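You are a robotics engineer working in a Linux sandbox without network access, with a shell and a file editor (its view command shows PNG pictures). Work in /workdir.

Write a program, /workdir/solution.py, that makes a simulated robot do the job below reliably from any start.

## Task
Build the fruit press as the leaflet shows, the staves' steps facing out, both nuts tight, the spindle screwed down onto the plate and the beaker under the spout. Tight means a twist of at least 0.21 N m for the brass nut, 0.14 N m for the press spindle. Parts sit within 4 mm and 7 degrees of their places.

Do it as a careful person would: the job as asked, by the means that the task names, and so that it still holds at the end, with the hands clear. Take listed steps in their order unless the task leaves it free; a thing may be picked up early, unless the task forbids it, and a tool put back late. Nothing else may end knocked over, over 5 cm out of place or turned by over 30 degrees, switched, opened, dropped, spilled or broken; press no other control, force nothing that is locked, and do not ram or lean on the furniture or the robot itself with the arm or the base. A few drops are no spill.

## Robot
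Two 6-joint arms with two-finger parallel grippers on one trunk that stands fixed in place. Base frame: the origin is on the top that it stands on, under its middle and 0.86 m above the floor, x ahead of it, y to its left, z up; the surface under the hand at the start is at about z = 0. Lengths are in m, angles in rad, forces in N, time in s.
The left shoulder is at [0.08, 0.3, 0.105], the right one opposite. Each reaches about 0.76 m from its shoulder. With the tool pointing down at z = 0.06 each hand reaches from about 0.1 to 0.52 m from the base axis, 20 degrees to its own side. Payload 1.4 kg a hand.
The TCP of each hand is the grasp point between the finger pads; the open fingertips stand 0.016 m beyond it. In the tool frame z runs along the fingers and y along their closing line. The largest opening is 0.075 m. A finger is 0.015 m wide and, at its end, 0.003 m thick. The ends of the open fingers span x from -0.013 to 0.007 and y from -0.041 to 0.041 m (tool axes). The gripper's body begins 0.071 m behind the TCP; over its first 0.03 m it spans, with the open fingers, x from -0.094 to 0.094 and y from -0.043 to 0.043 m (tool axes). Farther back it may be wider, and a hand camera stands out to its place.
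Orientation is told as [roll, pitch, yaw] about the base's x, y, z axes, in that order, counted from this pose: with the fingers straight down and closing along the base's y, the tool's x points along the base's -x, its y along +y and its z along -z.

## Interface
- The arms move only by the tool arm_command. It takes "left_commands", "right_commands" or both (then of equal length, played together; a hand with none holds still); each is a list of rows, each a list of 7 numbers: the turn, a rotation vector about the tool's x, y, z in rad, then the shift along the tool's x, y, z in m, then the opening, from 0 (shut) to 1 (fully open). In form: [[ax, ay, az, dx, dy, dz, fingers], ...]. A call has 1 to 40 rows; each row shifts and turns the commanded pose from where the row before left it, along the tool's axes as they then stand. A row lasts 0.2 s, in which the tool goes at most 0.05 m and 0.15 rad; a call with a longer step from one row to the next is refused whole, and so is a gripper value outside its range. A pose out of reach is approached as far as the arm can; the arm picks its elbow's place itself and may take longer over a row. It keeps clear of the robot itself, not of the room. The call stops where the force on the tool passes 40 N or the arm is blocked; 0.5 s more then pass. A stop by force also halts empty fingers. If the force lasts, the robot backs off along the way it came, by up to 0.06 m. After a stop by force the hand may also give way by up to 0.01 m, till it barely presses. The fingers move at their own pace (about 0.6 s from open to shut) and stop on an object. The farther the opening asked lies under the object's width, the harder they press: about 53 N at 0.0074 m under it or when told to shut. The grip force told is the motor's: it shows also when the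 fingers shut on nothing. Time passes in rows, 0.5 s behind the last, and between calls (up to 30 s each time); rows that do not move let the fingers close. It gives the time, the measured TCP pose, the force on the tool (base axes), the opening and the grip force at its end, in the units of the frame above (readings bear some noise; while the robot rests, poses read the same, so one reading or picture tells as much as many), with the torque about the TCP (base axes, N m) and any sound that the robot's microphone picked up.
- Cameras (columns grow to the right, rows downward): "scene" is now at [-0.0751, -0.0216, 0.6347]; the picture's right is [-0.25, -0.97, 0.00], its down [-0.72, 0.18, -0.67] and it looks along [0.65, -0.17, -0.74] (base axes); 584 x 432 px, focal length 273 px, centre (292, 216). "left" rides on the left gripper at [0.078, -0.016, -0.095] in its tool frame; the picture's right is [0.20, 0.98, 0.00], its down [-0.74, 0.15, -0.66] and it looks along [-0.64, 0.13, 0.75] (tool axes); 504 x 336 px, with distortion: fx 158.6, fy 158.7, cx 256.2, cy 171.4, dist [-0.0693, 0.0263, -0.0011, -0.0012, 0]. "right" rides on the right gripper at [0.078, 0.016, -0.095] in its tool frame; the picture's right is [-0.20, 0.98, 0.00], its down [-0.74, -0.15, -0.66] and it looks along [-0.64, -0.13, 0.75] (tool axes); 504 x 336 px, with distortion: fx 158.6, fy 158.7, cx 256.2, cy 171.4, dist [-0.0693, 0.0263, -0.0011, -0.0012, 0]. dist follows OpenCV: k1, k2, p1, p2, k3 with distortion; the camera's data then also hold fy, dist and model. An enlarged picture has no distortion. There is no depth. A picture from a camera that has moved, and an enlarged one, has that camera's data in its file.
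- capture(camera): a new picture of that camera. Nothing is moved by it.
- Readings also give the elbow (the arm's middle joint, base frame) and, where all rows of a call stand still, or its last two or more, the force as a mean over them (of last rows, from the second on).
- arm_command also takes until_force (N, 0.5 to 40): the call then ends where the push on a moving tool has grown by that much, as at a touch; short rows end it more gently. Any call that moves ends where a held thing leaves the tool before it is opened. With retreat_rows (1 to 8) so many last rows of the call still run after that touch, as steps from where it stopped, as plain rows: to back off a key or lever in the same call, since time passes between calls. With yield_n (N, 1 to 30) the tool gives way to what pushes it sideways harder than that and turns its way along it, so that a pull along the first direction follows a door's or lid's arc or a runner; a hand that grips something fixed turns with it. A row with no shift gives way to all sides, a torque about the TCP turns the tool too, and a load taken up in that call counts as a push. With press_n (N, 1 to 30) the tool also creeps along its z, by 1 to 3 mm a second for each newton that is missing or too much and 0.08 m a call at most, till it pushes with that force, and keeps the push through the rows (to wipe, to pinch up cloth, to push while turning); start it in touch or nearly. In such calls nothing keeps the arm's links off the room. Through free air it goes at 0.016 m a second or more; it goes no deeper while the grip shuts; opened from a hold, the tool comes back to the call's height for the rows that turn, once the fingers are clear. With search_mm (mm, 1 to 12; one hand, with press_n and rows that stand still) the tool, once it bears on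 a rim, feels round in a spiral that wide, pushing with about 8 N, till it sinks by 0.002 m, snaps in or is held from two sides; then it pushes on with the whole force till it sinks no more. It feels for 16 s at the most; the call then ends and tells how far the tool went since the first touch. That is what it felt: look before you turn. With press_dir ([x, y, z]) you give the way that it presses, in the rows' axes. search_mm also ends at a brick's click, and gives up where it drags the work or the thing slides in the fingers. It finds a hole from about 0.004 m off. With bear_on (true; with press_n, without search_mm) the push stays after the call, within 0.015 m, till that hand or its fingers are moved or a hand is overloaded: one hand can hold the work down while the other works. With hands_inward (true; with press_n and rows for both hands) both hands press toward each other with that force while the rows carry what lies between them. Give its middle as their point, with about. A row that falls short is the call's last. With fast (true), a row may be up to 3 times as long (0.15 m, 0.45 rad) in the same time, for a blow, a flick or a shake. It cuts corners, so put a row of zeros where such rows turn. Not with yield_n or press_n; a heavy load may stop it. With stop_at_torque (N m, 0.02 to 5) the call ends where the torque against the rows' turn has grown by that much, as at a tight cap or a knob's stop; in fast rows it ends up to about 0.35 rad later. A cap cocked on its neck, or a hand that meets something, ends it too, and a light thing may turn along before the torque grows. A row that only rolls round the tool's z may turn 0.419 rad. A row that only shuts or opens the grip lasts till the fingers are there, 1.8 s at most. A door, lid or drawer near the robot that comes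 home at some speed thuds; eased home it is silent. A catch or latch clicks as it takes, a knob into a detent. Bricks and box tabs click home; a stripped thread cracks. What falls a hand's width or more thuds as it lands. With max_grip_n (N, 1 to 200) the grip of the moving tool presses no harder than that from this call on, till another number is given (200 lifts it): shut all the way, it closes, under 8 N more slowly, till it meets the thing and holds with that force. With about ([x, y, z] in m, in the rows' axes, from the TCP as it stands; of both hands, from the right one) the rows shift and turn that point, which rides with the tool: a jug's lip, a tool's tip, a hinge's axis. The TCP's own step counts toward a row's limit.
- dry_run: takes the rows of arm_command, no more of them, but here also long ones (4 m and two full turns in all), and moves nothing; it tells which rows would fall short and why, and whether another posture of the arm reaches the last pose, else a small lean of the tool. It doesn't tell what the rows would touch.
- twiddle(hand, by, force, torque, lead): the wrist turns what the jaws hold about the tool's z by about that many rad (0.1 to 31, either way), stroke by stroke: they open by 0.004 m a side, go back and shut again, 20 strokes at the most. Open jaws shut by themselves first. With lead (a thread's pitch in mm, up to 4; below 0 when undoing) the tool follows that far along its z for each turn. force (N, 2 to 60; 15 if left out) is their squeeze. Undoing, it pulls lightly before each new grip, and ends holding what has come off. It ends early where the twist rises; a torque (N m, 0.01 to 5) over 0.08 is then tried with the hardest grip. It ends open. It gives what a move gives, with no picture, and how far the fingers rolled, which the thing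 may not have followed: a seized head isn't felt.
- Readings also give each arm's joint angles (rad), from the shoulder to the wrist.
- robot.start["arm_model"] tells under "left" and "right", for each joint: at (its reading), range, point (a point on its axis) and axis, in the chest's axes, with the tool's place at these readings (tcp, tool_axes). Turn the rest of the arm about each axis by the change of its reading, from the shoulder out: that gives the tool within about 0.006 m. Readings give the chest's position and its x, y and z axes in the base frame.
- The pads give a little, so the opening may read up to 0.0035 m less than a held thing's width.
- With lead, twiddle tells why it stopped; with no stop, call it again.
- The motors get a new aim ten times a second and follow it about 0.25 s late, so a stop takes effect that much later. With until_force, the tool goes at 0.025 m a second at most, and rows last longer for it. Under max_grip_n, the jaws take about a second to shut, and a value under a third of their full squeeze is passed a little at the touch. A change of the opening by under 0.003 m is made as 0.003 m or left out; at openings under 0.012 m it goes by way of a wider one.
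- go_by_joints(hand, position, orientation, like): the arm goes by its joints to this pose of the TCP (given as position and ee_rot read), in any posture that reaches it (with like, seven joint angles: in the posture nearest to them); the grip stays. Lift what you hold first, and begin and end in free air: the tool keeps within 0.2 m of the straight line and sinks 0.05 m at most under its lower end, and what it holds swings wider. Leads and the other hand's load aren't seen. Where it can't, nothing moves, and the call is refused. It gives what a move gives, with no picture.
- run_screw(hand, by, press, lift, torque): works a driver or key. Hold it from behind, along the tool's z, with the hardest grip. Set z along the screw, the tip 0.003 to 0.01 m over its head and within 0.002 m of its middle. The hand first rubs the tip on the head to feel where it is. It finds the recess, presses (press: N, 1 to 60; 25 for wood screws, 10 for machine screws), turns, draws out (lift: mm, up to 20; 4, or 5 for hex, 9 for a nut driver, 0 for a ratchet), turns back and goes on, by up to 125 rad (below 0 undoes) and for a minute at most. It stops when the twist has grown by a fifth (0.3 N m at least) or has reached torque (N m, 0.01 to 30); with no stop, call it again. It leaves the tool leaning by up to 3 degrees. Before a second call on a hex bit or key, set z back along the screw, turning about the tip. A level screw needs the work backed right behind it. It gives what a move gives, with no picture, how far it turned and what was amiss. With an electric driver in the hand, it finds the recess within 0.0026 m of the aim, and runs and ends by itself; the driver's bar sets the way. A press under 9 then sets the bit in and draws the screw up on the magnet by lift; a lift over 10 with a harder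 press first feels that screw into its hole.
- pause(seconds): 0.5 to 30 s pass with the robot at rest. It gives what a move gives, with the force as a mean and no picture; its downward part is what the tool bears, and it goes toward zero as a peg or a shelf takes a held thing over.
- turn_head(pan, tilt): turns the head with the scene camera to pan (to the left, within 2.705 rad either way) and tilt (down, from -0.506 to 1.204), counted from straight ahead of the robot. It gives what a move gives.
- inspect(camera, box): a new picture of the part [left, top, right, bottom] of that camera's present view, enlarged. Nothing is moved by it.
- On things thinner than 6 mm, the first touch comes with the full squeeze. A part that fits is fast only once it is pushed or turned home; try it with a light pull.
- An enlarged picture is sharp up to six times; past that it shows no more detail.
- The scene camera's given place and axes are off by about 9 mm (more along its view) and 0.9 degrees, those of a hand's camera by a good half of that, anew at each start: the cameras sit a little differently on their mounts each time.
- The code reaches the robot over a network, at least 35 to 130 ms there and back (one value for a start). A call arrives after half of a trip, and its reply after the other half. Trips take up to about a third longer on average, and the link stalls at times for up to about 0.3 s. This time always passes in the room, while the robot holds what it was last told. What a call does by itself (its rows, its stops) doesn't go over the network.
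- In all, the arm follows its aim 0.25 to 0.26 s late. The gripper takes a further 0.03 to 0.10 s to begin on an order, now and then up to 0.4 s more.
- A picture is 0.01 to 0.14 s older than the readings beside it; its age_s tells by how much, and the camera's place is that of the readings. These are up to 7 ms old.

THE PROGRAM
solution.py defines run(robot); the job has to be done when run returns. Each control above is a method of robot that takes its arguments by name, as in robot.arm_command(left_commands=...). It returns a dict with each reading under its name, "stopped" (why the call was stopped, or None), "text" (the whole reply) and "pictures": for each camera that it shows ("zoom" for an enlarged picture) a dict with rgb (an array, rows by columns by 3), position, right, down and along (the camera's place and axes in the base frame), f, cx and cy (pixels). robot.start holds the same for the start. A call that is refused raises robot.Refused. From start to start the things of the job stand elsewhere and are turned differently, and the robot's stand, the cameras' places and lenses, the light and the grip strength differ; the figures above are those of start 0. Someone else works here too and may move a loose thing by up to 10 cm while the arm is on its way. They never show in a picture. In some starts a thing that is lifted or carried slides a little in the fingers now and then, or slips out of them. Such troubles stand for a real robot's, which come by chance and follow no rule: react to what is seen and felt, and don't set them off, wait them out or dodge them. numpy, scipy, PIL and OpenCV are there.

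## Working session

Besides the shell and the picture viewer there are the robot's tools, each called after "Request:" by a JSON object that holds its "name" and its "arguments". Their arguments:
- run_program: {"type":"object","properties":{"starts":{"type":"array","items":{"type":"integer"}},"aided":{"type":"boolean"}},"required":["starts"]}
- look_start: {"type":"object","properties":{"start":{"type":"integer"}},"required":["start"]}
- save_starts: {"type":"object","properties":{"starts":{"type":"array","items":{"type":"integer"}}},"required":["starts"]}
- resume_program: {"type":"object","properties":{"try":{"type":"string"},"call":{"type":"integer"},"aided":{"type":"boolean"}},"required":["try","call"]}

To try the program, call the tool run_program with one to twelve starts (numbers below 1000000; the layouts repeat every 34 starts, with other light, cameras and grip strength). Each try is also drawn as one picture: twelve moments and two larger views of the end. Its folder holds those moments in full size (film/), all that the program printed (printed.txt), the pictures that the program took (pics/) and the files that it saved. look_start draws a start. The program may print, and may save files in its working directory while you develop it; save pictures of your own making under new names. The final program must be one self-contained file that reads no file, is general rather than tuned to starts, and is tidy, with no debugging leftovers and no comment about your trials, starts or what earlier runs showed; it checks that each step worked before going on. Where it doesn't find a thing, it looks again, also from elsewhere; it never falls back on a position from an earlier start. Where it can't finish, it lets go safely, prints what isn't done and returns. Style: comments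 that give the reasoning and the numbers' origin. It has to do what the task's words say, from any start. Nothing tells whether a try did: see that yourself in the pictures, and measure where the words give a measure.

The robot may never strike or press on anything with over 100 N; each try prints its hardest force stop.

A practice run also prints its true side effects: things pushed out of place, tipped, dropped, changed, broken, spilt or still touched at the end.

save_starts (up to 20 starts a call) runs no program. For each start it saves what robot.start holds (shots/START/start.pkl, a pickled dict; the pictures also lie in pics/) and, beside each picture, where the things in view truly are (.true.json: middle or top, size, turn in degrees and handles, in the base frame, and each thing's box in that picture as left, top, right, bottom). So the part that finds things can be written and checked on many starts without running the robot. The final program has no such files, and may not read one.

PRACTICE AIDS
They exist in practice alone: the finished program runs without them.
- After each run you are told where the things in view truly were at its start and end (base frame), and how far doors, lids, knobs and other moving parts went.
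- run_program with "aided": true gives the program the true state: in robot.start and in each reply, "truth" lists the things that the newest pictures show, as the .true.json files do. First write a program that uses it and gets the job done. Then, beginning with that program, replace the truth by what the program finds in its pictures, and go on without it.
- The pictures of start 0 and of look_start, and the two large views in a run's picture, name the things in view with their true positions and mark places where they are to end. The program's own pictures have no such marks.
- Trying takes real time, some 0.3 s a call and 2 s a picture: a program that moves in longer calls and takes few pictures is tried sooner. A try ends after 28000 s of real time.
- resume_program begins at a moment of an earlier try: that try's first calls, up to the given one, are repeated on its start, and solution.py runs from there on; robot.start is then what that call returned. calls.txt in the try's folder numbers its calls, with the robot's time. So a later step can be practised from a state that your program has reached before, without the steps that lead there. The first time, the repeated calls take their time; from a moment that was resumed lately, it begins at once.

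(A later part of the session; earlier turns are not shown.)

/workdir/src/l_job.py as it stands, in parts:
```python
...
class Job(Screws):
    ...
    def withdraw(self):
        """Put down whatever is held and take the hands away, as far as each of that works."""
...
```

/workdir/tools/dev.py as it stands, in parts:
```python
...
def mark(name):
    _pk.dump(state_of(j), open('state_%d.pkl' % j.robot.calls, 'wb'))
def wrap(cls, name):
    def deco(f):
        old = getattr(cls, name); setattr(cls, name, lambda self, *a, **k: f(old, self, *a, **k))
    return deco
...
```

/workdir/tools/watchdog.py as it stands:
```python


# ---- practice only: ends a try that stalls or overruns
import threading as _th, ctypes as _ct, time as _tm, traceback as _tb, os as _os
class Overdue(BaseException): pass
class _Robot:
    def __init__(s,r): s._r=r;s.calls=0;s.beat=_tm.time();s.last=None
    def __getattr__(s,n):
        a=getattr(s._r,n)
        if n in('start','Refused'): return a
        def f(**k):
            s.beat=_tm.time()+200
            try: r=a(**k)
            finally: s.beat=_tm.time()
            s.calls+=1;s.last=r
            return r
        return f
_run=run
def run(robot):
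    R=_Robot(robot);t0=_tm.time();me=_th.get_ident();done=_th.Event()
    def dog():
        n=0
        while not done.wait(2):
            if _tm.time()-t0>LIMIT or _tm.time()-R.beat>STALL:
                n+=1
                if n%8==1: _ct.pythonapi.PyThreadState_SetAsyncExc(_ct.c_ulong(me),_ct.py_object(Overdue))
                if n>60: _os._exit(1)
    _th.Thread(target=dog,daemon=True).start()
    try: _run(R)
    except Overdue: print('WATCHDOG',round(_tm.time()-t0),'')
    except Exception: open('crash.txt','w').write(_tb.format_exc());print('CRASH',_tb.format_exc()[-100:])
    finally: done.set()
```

```bash
cd /workdir && ls && wc -l src/*.py && cat exp/full.py && cat tools/build.py
```

```text
exp
pics
runs
shots
solution.py
src
start0
tools
v
   189 src/a_kin.py
   187 src/b_shape.py
   273 src/c_models.py
   200 src/d_view.py
   351 src/e_world.py
   226 src/f_bench.py
   228 src/g_motion.py
   258 src/h_eyes.py
   142 src/i_plan.py
   157 src/j_hands.py
   140 src/k_screws.py
    50 src/kin0.py
   270 src/l_job.py
  2671 total
## run 013: 12 starts thrashed memory (4 GB box; keep each program < 280 MB). src now has k_screws.py, l_job.py (run()). exp/full.py = full job + overload test.
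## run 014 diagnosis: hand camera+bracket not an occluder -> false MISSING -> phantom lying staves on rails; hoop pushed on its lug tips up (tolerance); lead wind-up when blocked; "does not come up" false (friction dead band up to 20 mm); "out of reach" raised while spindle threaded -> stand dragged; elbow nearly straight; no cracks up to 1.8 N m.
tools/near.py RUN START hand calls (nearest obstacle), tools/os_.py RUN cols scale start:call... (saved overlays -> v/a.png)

def which(robot):
    import glob
    for f in glob.glob('/workdir/shots/*/start.pkl'):
        if np.allclose(_pk.load(open(f, 'rb'))['pictures']['scene']['position'], robot.start['pictures']['scene']['position']): return int(f.split('/')[-2])
for _n in 'fit_staves fit_hoop fit_nuts fit_spindle'.split():
    @wrap(Job, _n)
    def _(old, self):
        try: old(self)
        except Trouble as e: print('FAIL', e); self.withdraw()
_full = run
def run(robot):
    _full(robot); j = _J[0]; mark('end')
    if which(robot) in (3, 12, 14):
        for t in j.tight[::2]:
            THREADS[t.name] = THREADS[t.name]._replace(twist={3: .8, 12: 1.2, 14: 1.6}[which(robot)])
            try: j.screw_down(t, j.seats[t])
            except Trouble as e: print(e)
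"""build.py main.py [LIMIT] [resume state file]: dev build with logging + watchdog; 'final' as main gives the clean file."""
import sys,glob
src=''.join(open(f).read() for f in sorted(glob.glob('/workdir/src/[a-z]_*.py')))
if sys.argv[1]=='final': out=src.rstrip()+'\n'
else:
    head="import os\nfor _k in ('OMP_NUM_THREADS','OPENBLAS_NUM_THREADS'): os.environ[_k]='1'\n"
    conf="\nLIMIT,STALL,RESUME,OVERLAYS,KEEP_LOOKS=%s,240,%r,True,True\n"%(sys.argv[2],sys.argv[3] if sys.argv[3:] else None)
    out=head+src+conf+open('/workdir/tools/dev.py').read()+open(sys.argv[1]).read()+open('/workdir/tools/watchdog.py').read()
compile(out,'s','exec');open('/workdir/solution.py','w').write(out)
```

```bash
cd /workdir && cat tools/dev.py && cat src/l_job.py
```

```text
# ---- practice only: logging, overlays, saved states
import pickle as _pk, time as _time, os as _o
np.set_printoptions(precision=1, suppress=True, linewidth=220)
cv2.setNumThreads(1)
U = np.array([1 / DEG] * 3 + [1000] * 3)
_T0 = _time.time()
_J = []
def note(*a):
    j = _J[0]
    with open('log.txt', 'a') as f: print('%d %.0f/%.0f/%.0f' % (j.robot.calls, j.reply['time'], _time.time() - _T0, _time.process_time()), *a, file=f)
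def overlay(B, v, things):
    im = cv2.convertScaleAbs(v.rgb[..., ::-1], alpha=1.1)
    for o, _, t in B.belief.sights([v], things, 0):
        for u in np.rint(o.uv).astype(int): im[u[1], u[0]] = (0, 0, 255) if t.name != 'stand' else (255, 0, 255)
    return im
def state_of(j):
    F = j.belief.frames
    def enc(v):
        if isinstance(v, Frame): return ('F', F.index(v))
        if isinstance(v, list): return ('L', [enc(x) for x in v])
        if isinstance(v, dict): return ('D', [(enc(k), enc(x)) for k, x in v.items()])
        return ('V', v)
    keep = 'down barred slack value parent found readings torques width aim opening held seat'.split()
    return dict(P=j.belief.P.copy(), calls=j.robot.calls, frames=[{k: enc(getattr(f, k)) for k in keep if hasattr(f, k)} for f in F],
                job={k: enc(getattr(j, k)) for k in ('lost', 'seats', 'tight') if hasattr(j, k)})
def set_state(j, s):
    F = j.belief.frames
    def dec(v): return F[v[1]] if v[0] == 'F' else [dec(x) for x in v[1]] if v[0] == 'L' else {dec(k): dec(x) for k, x in v[1]} if v[0] == 'D' else v[1]
    j.belief.P = s['P'].copy()
    for f, d in zip(F, s['frames']):
        for k, v in d.items(): setattr(f, k, dec(v))
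    for k, v in s['job'].items(): setattr(j, k, dec(v))
def mark(name):
    _pk.dump(state_of(j), open('state_%d.pkl' % j.robot.calls, 'wb'))
def wrap(cls, name):
    def deco(f):
        old = getattr(cls, name); setattr(cls, name, lambda self, *a, **k: f(old, self, *a, **k))
    return deco
@wrap(Eyes, 'picture')
def _(old, self, name, box):
    v = old(self, name, box); v.call, v.name = self.robot.calls, name
    return v
@wrap(Belief, 'fit')
def _(old, self, views, things, *a, **k):
    self.last = old(self, views, things, *a, **k)
    return self.last
@wrap(Eyes, 'confirm')
def _(old, self, views, wanted, others=(), **k):
    if not _J: return old(self, views, wanted, others, **k)
    cam = views[-1].camera if views else self.head
    T = [inv(cam.pose) @ t.pose for t in wanted]
    if views and KEEP_LOOKS:
        s = state_of(self); F = self.belief.frames
        s.update(views=[(v.call, v.name) for v in views], wanted=[F.index(t) for t in wanted], others=[F.index(t) for t in others])
        _pk.dump(s, open('look_%04d.pkl' % views[-1].call, 'wb'))
    r = old(self, views, wanted, others, **k)
    note('look', ''.join(v.name[0] for v in views), 'MISSING' if r else '', ' '.join('%s %.2f/%d' % (t.name, *s) for t, s in self.belief.last.items() if t in wanted),
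         '|', ' '.join('%.2f' % s[0] for t, s in self.belief.last.items() if t not in wanted), *[gap(cam.pose @ A, t.pose) * U for A, t in zip(T, wanted)])
    if views and OVERLAYS:
        ims = [overlay(self, v, [*wanted, *others]) for v in views]; h = max(i.shape[0] for i in ims)
        cv2.imwrite('o_%04d.jpg' % views[-1].call, np.hstack([np.pad(i, ((0, h - i.shape[0]), (0, 0), (0, 0))) for i in ims]), [1, 93])
    return r
@wrap(Motion, 'send')
def _(old, self, arm, aims, **o):
    q0 = arm.readings; r = ''
    try: return old(self, arm, aims, **o)
    except Stopped as e: r = str(e)[:300]; raise
    finally:
        R = self.reply; h = arm.hand
        extra = [l for l in R['text'].split('\n') if not l.startswith(('time', 'left_', 'right_', 'chest', 'head')) and 'joints allow' not in l]
        if _J:
            import sys; f = sys._getframe(2); who = f.f_code.co_name + '<' + f.f_back.f_code.co_name
            p = (inv(self.stand.pose) @ (arm.held.pose if arm.held else arm.pose @ PINCH))[:3, 3]
            note(' ', h[0], who, len(aims), {k: (np.round(v, 2).tolist()) for k, v in o.items() if k != 'press_dir'} or '', 'at', p * 1e3, 'lead', gap(forward(h, arm.readings), arm.aim) * U, 'F', R[h + '_force'], 'M', R[h + '_wrist_torque'], 'w %.1f' % (arm.width * 1e3), R[h + '_gripper_force'], r, ' '.join(extra)[:300] if not r else '')
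            with open('sends.txt', 'a') as f: print(self.robot.calls, SIDE[h], int(bool(arm.held)), *np.r_[q0, arm.readings, inverse(h, arm.aim), R[h + '_wrist_torque'], R[h + '_force']].round(5), file=f)
@wrap(Motion, 'slide')
def _(old, self, arm, tool, point=np.eye(4), *a, **k):
    old(self, arm, tool, point, *a, **k); note('     miss', self.miss(arm, tool, point) * U)
@wrap(Motion, 'sink')
def _(old, self, arm, *a):
    r = old(self, arm, *a); note('   SINK', np.r_[a[0][2, 3], a[2:]] * 1e3, 'behind %.1f' % (r * 1e3)); return r
@wrap(Planner, 'plan')
def _(old, self, things, places):
    t, m = old(self, things, places); z = m.grip.tool[:3, 2]
    note('PLAN', t.name, self.parts.index(t), m.arm.hand, 'score %.2f' % m.score, 'home' if m.home else 'spot %s' % (m.place[-1][:3, 3] * 1e3), 'w %.0f tilt %.0f' % (m.grip.width * 1e3, np.arccos(-z[2]) / DEG), (m.grip.tool @ PINCH)[:3, 3] * 1e3)
    return t, m
@wrap(Hands, 'watch_joint')
def _(old, self, arm, point, slip):
    old(self, arm, point, slip); t = arm.held; T = inv(self.stand.pose @ self.goal) @ t.pose @ point
    note('JOINT', slip, t.name, np.r_[T[:2, 2], yaw_of(T), T[:3, 3]] * U, 'pinch', (inv(t.value) @ PINCH)[:3, 3] * 1e3)
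@wrap(Job, 'install')
def _(old, self, things, seat, *a):
    for t in things:
        if t in self.seats and np.allclose(self.seats[t], seat, atol=0.005): return t
    self.goal = seat; t0 = _time.time(); _N.clear(); t = old(self, things, seat, *a); T = inv(seat) @ t.value
    note('SEAT', t.name, np.r_[T[:2, 2], yaw_of(T), T[:3, 3]] * U); print(t.name[:2] * (t.name != 'stave') + ''.join(_N).replace('.', '').replace('P', '') + str(_N.count('.')), end=' '); mark(t.name); return t
_N = []
def _count(cls, name, letter):
    wrap(cls, name)(lambda old, self, *a, **k: (_N.append(letter), old(self, *a, **k))[1])
_count(Hands, 'pick', 'P'); _count(Hands, 'set_down', 'D'); _count(Hands, 'watch_joint', '.'); _count(Eyes, 'find', 'F')
@wrap(Trouble, '__init__')
def _(old, self, *a):
    old(self, *a)
    if _J: note('TROUBLE', *a); _N.append('!'); _pk.dump(state_of(_J[0]), open('trouble_%d.pkl' % _J[0].robot.calls, 'wb'))
@wrap(Screws, 'tighten')
def _(old, self, arm, thing, span):
    mark('snug ' + thing.name); slide, T0, rec = self.slide, arm.pose, []
    def spy(*a):
        slide(*a); R = self.reply; h = arm.hand
        rec.append('%.1f:%.2f' % (-yaw_of(arm.pose @ inv(T0)) / DEG, (R[h + '_wrist_torque'] + np.cross((arm.pose - thing.pose)[:3, 3], R[h + '_force']))[2]))
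    self.slide = spy
    try: return old(self, arm, thing, span)
    finally: del self.slide; note('TIGHTEN', thing.name, *rec); print('T' + rec[-1] if rec else '', end=' ')
@wrap(Screws, 'longest_stroke')
def _(old, self, *a):
    r = old(self, *a); note('STROKE', r[0].hand, r[2] / DEG, np.arccos(-r[1].tool[2, 2]) / DEG); return r
@wrap(Bench, 'search')
def _(old, self, t, views, *a):
    r = old(self, t, views, *a)
    if _J: note('SEARCH', t.name, len(views), '%.2f' % r, t.pose[:3, 3] * 1e3, 'lean %.0f' % (lean_of(t.pose) / DEG))
    return r
@wrap(Job, '__init__')
def _(old, self, robot):
    now = robot.start
    if RESUME and now['time'] > 1: robot.start = _pk.load(open(_o.path.dirname(RESUME) + '/start.pkl', 'rb'))
    old(self, robot); _pk.dump(robot.start, open('start.pkl', 'wb')); _J[:] = [self]
    if RESUME and now['time'] > 1:
        s = _pk.load(open(RESUME, 'rb')); set_state(self, s); robot.calls = s['calls']; self.take_in(now); self.prepare = lambda: None
@wrap(Job, 'prepare')
def _(old, self): old(self); mark('prepared')
@wrap(Screws, 'screw_down')
def _(old, self, t, seat):
    if t not in self.tight: old(self, t, seat)
_count(Job, 'take_again', 'A')
# ---------------------------------------------------------------- the job

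HOOP_SEAT = shift(z=(SLOT_FLOOR + STEP_HEIGHT) * MM) @ rot_z(np.pi / 2)
SIEVE_SEAT, PLATE_SEAT = shift(z=RING_TOP * MM), shift(z=(RING_TOP + MASH_HEIGHT) * MM)
BEAM_SEAT, BEAKER_SEAT = shift(z=POST_TOP * MM), shift(BEAKER_X * MM, 0, BOARD_TOP * MM)
STAVE_TOP, SIEVE_TOP = (SLOT_FLOOR + STAVE_HEIGHT) * MM, (RING_TOP + 82) * MM


class Job(Screws):
    def __init__(self, robot):
        super().__init__(robot)
        self.tight = []

    def persist(self, step, *arguments):
        """Take a step, and after a mishap take it again."""
        for _ in range(5):
            try:
                return step(*arguments)
            except Trouble:
                with contextlib.suppress(Trouble):
                    self.recover()
        return step(*arguments)

    def recover(self):
        """After a mishap: see what has become of a load, and free the fingers that carry nothing."""
        for arm in self.arms.values():
            if arm.held and arm.width < 0.8 * MM:
                self.lost.append(arm.held)
                arm.held.hand_to(None)
                arm.held.found, arm.held.fell, arm.held = False, True, None
            if not arm.held and arm.opening < max(arm.width - 3 * MM, MM):
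                self.send(arm, [arm.eased(8 * MM), arm.width + SPARE])
            self.rise(arm)
            if arm.held in self.lost:
                self.lost = [thing for thing in self.lost if thing is not arm.held]
                if not self.regain(arm):
                    self.put_away(arm)
        if self.stand in self.lost:
            self.review([self.stand])

    def put_away(self, arm):
        """Set a load down on any free spot, by feel."""
        if arm.held:
            move = self.best_move(arm.held, self.holds(arm.held), self.spots(arm.held))
            if not move.score:
                raise Trouble("there is no room to set the %s down" % arm.held.name)
            self.set_down(arm, move.place, False)

    def prepare(self):
        self.persist(self.survey)
        for arm in self.arms.values():
            self.persist(self.calibrate, arm)
        self.persist(self.find, [self.sieve, self.plate, self.beaker, self.spindle, *self.nuts], (), 7)

    def offset(self, thing, seat):
        """The shift of its middle from its seat, and its turn. A screwed part may face any way."""
        T, middle = inv(self.stand.pose @ seat) @ thing.pose, thing.shape.middle()
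        if thing.round or thing.name in THREADS:
            return apply(T, middle) - middle, lean_of(T)
        return apply(T, middle) - middle, norm(turn_of((T @ thing.alike)[:, :3, :3]), axis=1).min()

    def sits(self, thing, seat):
        """Whether it is safely within the 4 mm and 7 degrees that the task allows. Until it is tight,
        a screwed part may be anywhere along its thread."""
        off, turned = self.offset(thing, seat)
        if thing.name in THREADS and thing not in self.tight:
            return self.entered(thing, seat, [shift(z=THREADS[thing.name].length + ABOVE)])
        return thing.found and norm(off) < 3.3 * MM and turned < 6 * DEG

    def entered(self, thing, seat, way):
        """Whether it is past the mouth of its opening, if not yet home."""
        (off, turned), start = self.offset(thing, seat), way[0][:3, 3]
        return (thing.found and norm(off) < norm(start) - ABOVE - MM and norm(np.cross(off, unit(start))) < 7 * MM
                and turned < 15 * DEG)

    @staticmethod
    @contextlib.contextmanager
    def attempt(arm, tool):
        """What fails from this pose of the tool is next tried from another."""
        try:
            yield
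        except Trouble:
            arm.barred = np.r_[arm.barred, [np.nan_to_num(arm.posture_for(tool))]]
            raise

    def install(self, things, seat, way, put_in):
        """Bring one of the things to its seat, which is given in the stand's axes. The way lists
        poses in the seat's axes that must be within reach; put_in goes on from the first."""
        things = [thing for thing in things if thing not in self.seats]
        for arm in self.arms.values():
            arm.barred = arm.barred[:1]
        for _ in range(8):
            self.persist(self.advance, things, seat, way, put_in)
            for thing in things:
                if self.sits(thing, seat):
                    thing.hand_to(self.stand)
                    self.seats[thing] = seat
                    return thing
        raise Trouble("the %s does not come to sit in its place" % things[0].name)

    def advance(self, things, seat, way, put_in):
        """Move one of the things once: to its seat if that can be done, else to a better spot."""
        def places():
            return self.stand.pose @ seat @ np.array(way)[None]

        held = [thing for thing in things if isinstance(thing.parent, Arm)]
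        if not held:
            self.review(things, [self.stand.pose @ seat])
            for thing in things:
                if self.sits(thing, seat):
                    return
                if self.entered(thing, seat, way):
                    return self.finish(*self.take_again(thing, seat), seat, way, put_in)
            thing, move = self.plan([thing for thing in things if thing.found], places())
            with self.attempt(move.arm, shift(z=HOVER) @ thing.pose @ move.grip.tool):
                self.pick(move.arm, thing, move.grip)
            held = [thing]
        thing, move = self.plan(held, places())
        self.park(self.other(move.arm))
        with self.attempt(move.arm, move.place[0] @ move.grip.tool):
            if not move.home:
                return self.set_down(move.arm, move.place)
            self.travel(move.arm, move.arm.posture_for(move.place[0] @ move.grip.tool))
            self.finish(move.arm, seat @ inv(places()[0, -1]) @ move.place[-1], seat, way, put_in)

    def take_again(self, thing, seat):
        """Grip a part that hangs in its opening by its highest side; gives the arm and the part's goal."""
        goal = min(seat @ thing.alike, key=lambda T: norm(gap(self.stand.pose @ T, thing.pose)))
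        raised = (thing.pose - self.stand.pose @ goal)[2]
        options = [(grip.liking * max(raised @ (grip.tool @ PINCH)[:, 3], MM) ** 2, arm, grip)
                   for arm, table in self.holds(thing).items() for grip in table]
        if not options:
            raise Trouble("the %s is stuck where no hand can grip it" % thing.name)
        _, arm, grip = max(options, key=lambda option: option[0])
        self.grasp(arm, thing, grip)
        return arm, goal

    def finish(self, arm, goal, seat, way, put_in):
        """A part that is half way in is let go whatever happens: carried off, it would drag the stand along."""
        thing = arm.held
        try:
            put_in(arm, goal)
        except Trouble:
            if arm.width < 0.8 * MM or not self.entered(thing, seat, way):
                raise
        self.let_go(arm, self.stand, RELEASE)
        self.watch([self.stand, thing], thing.corners())

    def lower_in(self, things, seat, mouth, tolerance):
        """Install a part that goes straight down into an opening, whose mouth is at that height."""
        depth = mouth - seat[2, 3]

        def put_in(arm, goal):
            self.watch_joint(arm, np.eye(4), 1)
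            self.insert(arm, lambda h: shift(z=depth + h) @ goal, np.eye(4), depth, tolerance)

        self.install(things, seat, [shift(z=depth + ABOVE), np.eye(4)], put_in)

    def fit_staves(self):
        # From far to near, so that those already in hide the next slot from neither camera.
        for slot in (4, 5, 3, 6, 7, 2, 8, 1, 9, 0):
            self.lower_in(self.staves, slot_pose(slot), RING_TOP * MM, 0.5 * MM)

    def fit_hoop(self):
        self.lower_in([self.hoop], HOOP_SEAT, STAVE_TOP, MM)

    def fit_sieve(self):
        self.lower_in([self.sieve], SIEVE_SEAT, STAVE_TOP, MM)

    def fit_plate(self):
        self.lower_in([self.plate], shift(*apply(self.sieve.value, 0.07 * UP)[:2]) @ PLATE_SEAT, SIEVE_TOP, MM)

    def fit_beam(self):
        """It goes on aslant, one hole at a time: the first stud then is a pivot for finding the second."""
        depth, first_in = (STUD_TOP - POST_TOP) * MM, 5 * MM

        def put_in(arm, goal):
            def slanted(first, first_height, second_height):
                slope = (first_height - second_height) / (2 * first[1, 3])
                return goal @ first @ shift(z=depth + first_height) @ rot_x(slope) @ inv(first)

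            def comfort(first):
                tool = self.stand.pose @ slanted(first, 0.012, 0.024) @ inv(self.beam.value)
                nearness = np.sign(first[1, 3] * (inv(self.beam.value) @ PINCH)[1, 3])
                return min(freedom(arm.readings_at(arm.posture_for(tool))), 0.08) + 0.005 * nearness

            near = max((shift(y=end * POST_Y * MM) for end in (1, -1)), key=comfort)
            self.attend(self.other(arm), apply(self.stand.pose, UP * STUD_TOP * MM), 0.18)
            self.watch_joint(arm, near, 1)
            self.insert(arm, lambda h: slanted(near, h, h + 2.4 * first_in), near, first_in, 0.5 * MM)
            self.insert(arm, lambda h: slanted(near, min(h, -first_in), h), inv(near), depth, 0.5 * MM)

        self.install([self.beam], BEAM_SEAT, [shift(z=depth + ABOVE), np.eye(4)], put_in)

    def screw_on(self, things, seat):
        mouth = shift(z=THREADS[things[0].name].length)
        way = [shift(z=ABOVE) @ mouth, *(mouth @ rot_z(np.linspace(0, -FIRST_STROKE, 5))), mouth]
        for last_try in (False, True):
            thing = self.install(things, seat, way, self.start_thread)
            try:
                self.persist(self.screw_down, thing, seat)
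                return self.tight.append(thing)
            except Trouble:
                if last_try:
                    raise
                del self.seats[thing]

    def fit_nuts(self):
        for y in (-POST_Y, POST_Y):
            self.screw_on(self.nuts, shift(0, y * MM, (POST_TOP + BEAM_HEIGHT) * MM))

    def fit_spindle(self):
        self.screw_on([self.spindle], shift(*self.beam.value[:2, 3] / 2, PLATE_TOP * MM))

    def set_beaker(self):
        """The spout is too low to lift it over the guide, so it slides in from the open end."""
        def put_in(arm, goal):
            def tool(back, height):
                return self.stand.pose @ shift(-back, 0, height) @ goal @ inv(self.beaker.value)

            self.watch_joint(arm, np.eye(4), 1)
            start = self.offset(self.beaker, BEAKER_SEAT)[0]
            if start[0] < -0.02:
                for height in (0.012, 0.005):
                    self.slide(arm, tool(0.04, height), self.beaker.value, gain=STEER)
                self.watch_joint(arm, np.eye(4), 0.2)
            for back in np.minimum((0.028, 0.016, 0.006, 0.001), abs(start[0])):
                self.slide(arm, tool(back, 0.003), self.beaker.value, 0.006, STEER)
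            self.settle(arm, tool(0.0005, 0.003), self.beaker.value, 1.2 * MM)
            self.sink(arm, shift(z=-6 * MM), PINCH, 2 * MM)

        self.install([self.beaker], BEAKER_SEAT, [shift(-0.04, 0, 0.025), shift(-0.04), np.eye(4)], put_in)

    def check(self):
        """Look the whole press over, with the hands out of the way."""
        for arm in self.arms.values():
            self.park(arm)
        for thing in self.seats:
            self.unsettle(thing, 0.3)
        self.watch([self.stand], np.concatenate([thing.corners() for thing in self.seats]))
        for thing, seat in self.seats.items():
            if not self.sits(thing, seat):
                raise Trouble("the %s has left its place" % thing.name)

    def withdraw(self):
        """Put down whatever is held and take the hands away, as far as each of that works."""
        with contextlib.suppress(Trouble):
            self.recover()
        for arm in self.arms.values():
            with contextlib.suppress(Trouble):
                self.persist(self.put_away, arm)
            with contextlib.suppress(Trouble):
                if arm.held:
                    self.let_go(arm, None, SPARE)
                self.park(arm)


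def run(robot):
    job = Job(robot)
    steps = [("finding the parts", job.prepare), ("staves", job.fit_staves), ("hoop", job.fit_hoop),
             ("sieve", job.fit_sieve), ("plate", job.fit_plate), ("beam", job.fit_beam), ("nuts", job.fit_nuts),
             ("spindle", job.fit_spindle), ("beaker", job.set_beaker), ("last look", lambda: job.persist(job.check))]
    try:
        while steps:
            steps[0][1]()
            del steps[0]
        print("The press is built.")
    except Trouble as trouble:
        print("Gave up: %s. Not done: %s." % (trouble, ", ".join(name for name, _ in steps)))
        job.withdraw()
```

```bash
cd /workdir && sed -i "s/keep = 'down barred slack value parent found /keep = 'down barred slack value parent found fell /" tools/dev.py && cat > exp/full.py <<'EOF'

for _n in 'fit_staves fit_hoop fit_nuts fit_spindle'.split():
    @wrap(Job, _n)
    def _(old, self):
        try: old(self)
        except Trouble as e: print('FAIL', e); self.withdraw()
_full = run
def run(robot):
    _full(robot); mark('end')
EOF
cat tools/watchdog.py; python tools/build.py exp/full.py 7000 && time OMP_NUM_THREADS=1 timeout 570 python tools/mock.py 1 | tail -5; df -h /workdir | tail -1; du -sh runs
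```

```text
# ---- practice only: ends a try that stalls or overruns
import threading as _th, ctypes as _ct, time as _tm, traceback as _tb, os as _os
class Overdue(BaseException): pass
class _Robot:
    def __init__(s,r): s._r=r;s.calls=0;s.beat=_tm.time();s.last=None
    def __getattr__(s,n):
        a=getattr(s._r,n)
        if n in('start','Refused'): return a
        def f(**k):
            s.beat=_tm.time()+200
            try: r=a(**k)
            finally: s.beat=_tm.time()
            s.calls+=1;s.last=r
            return r
        return f
_run=run
def run(robot):
    R=_Robot(robot);t0=_tm.time();me=_th.get_ident();done=_th.Event()
    def dog():
        n=0
        while not done.wait(2):
            if _tm.time()-t0>LIMIT or _tm.time()-R.beat>STALL:
                n+=1
                if n%8==1: _ct.pythonapi.PyThreadState_SetAsyncExc(_ct.c_ulong(me),_ct.py_object(Overdue))
                if n>60: _os._exit(1)
    _th.Thread(target=dog,daemon=True).start()
    try: _run(R)
    except Overdue: print('WATCHDOG',round(_tm.time()-t0),'')
    except Exception: open('crash.txt','w').write(_tb.format_exc());print('CRASH',_tb.format_exc()[-100:])
    finally: done.set()
1 mat 0.68 0.81 0.74 0.76 0.80 0.73 0.73 0.73 0.68 hoop 0.77 stand 0.83 mat 0.64 0.79 0.67 beam 0.72 [ 0.5 -0.1 -0.1  0.6 -0.3 -1.4] t 0.4 1.6
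   
D3 D3 D3 3 3 3 3 D3 D3 D3 ho3 si3 Gave up: no grip takes the plate to its place. Not done: plate, beam, nuts, spindle, beaker, last look.
121.86975836753845
/dev/vda        252G  7.5G   74G  10% /
6.0G	runs
real	2m4.442s
user	2m1.507s
sys	0m0.439s
```

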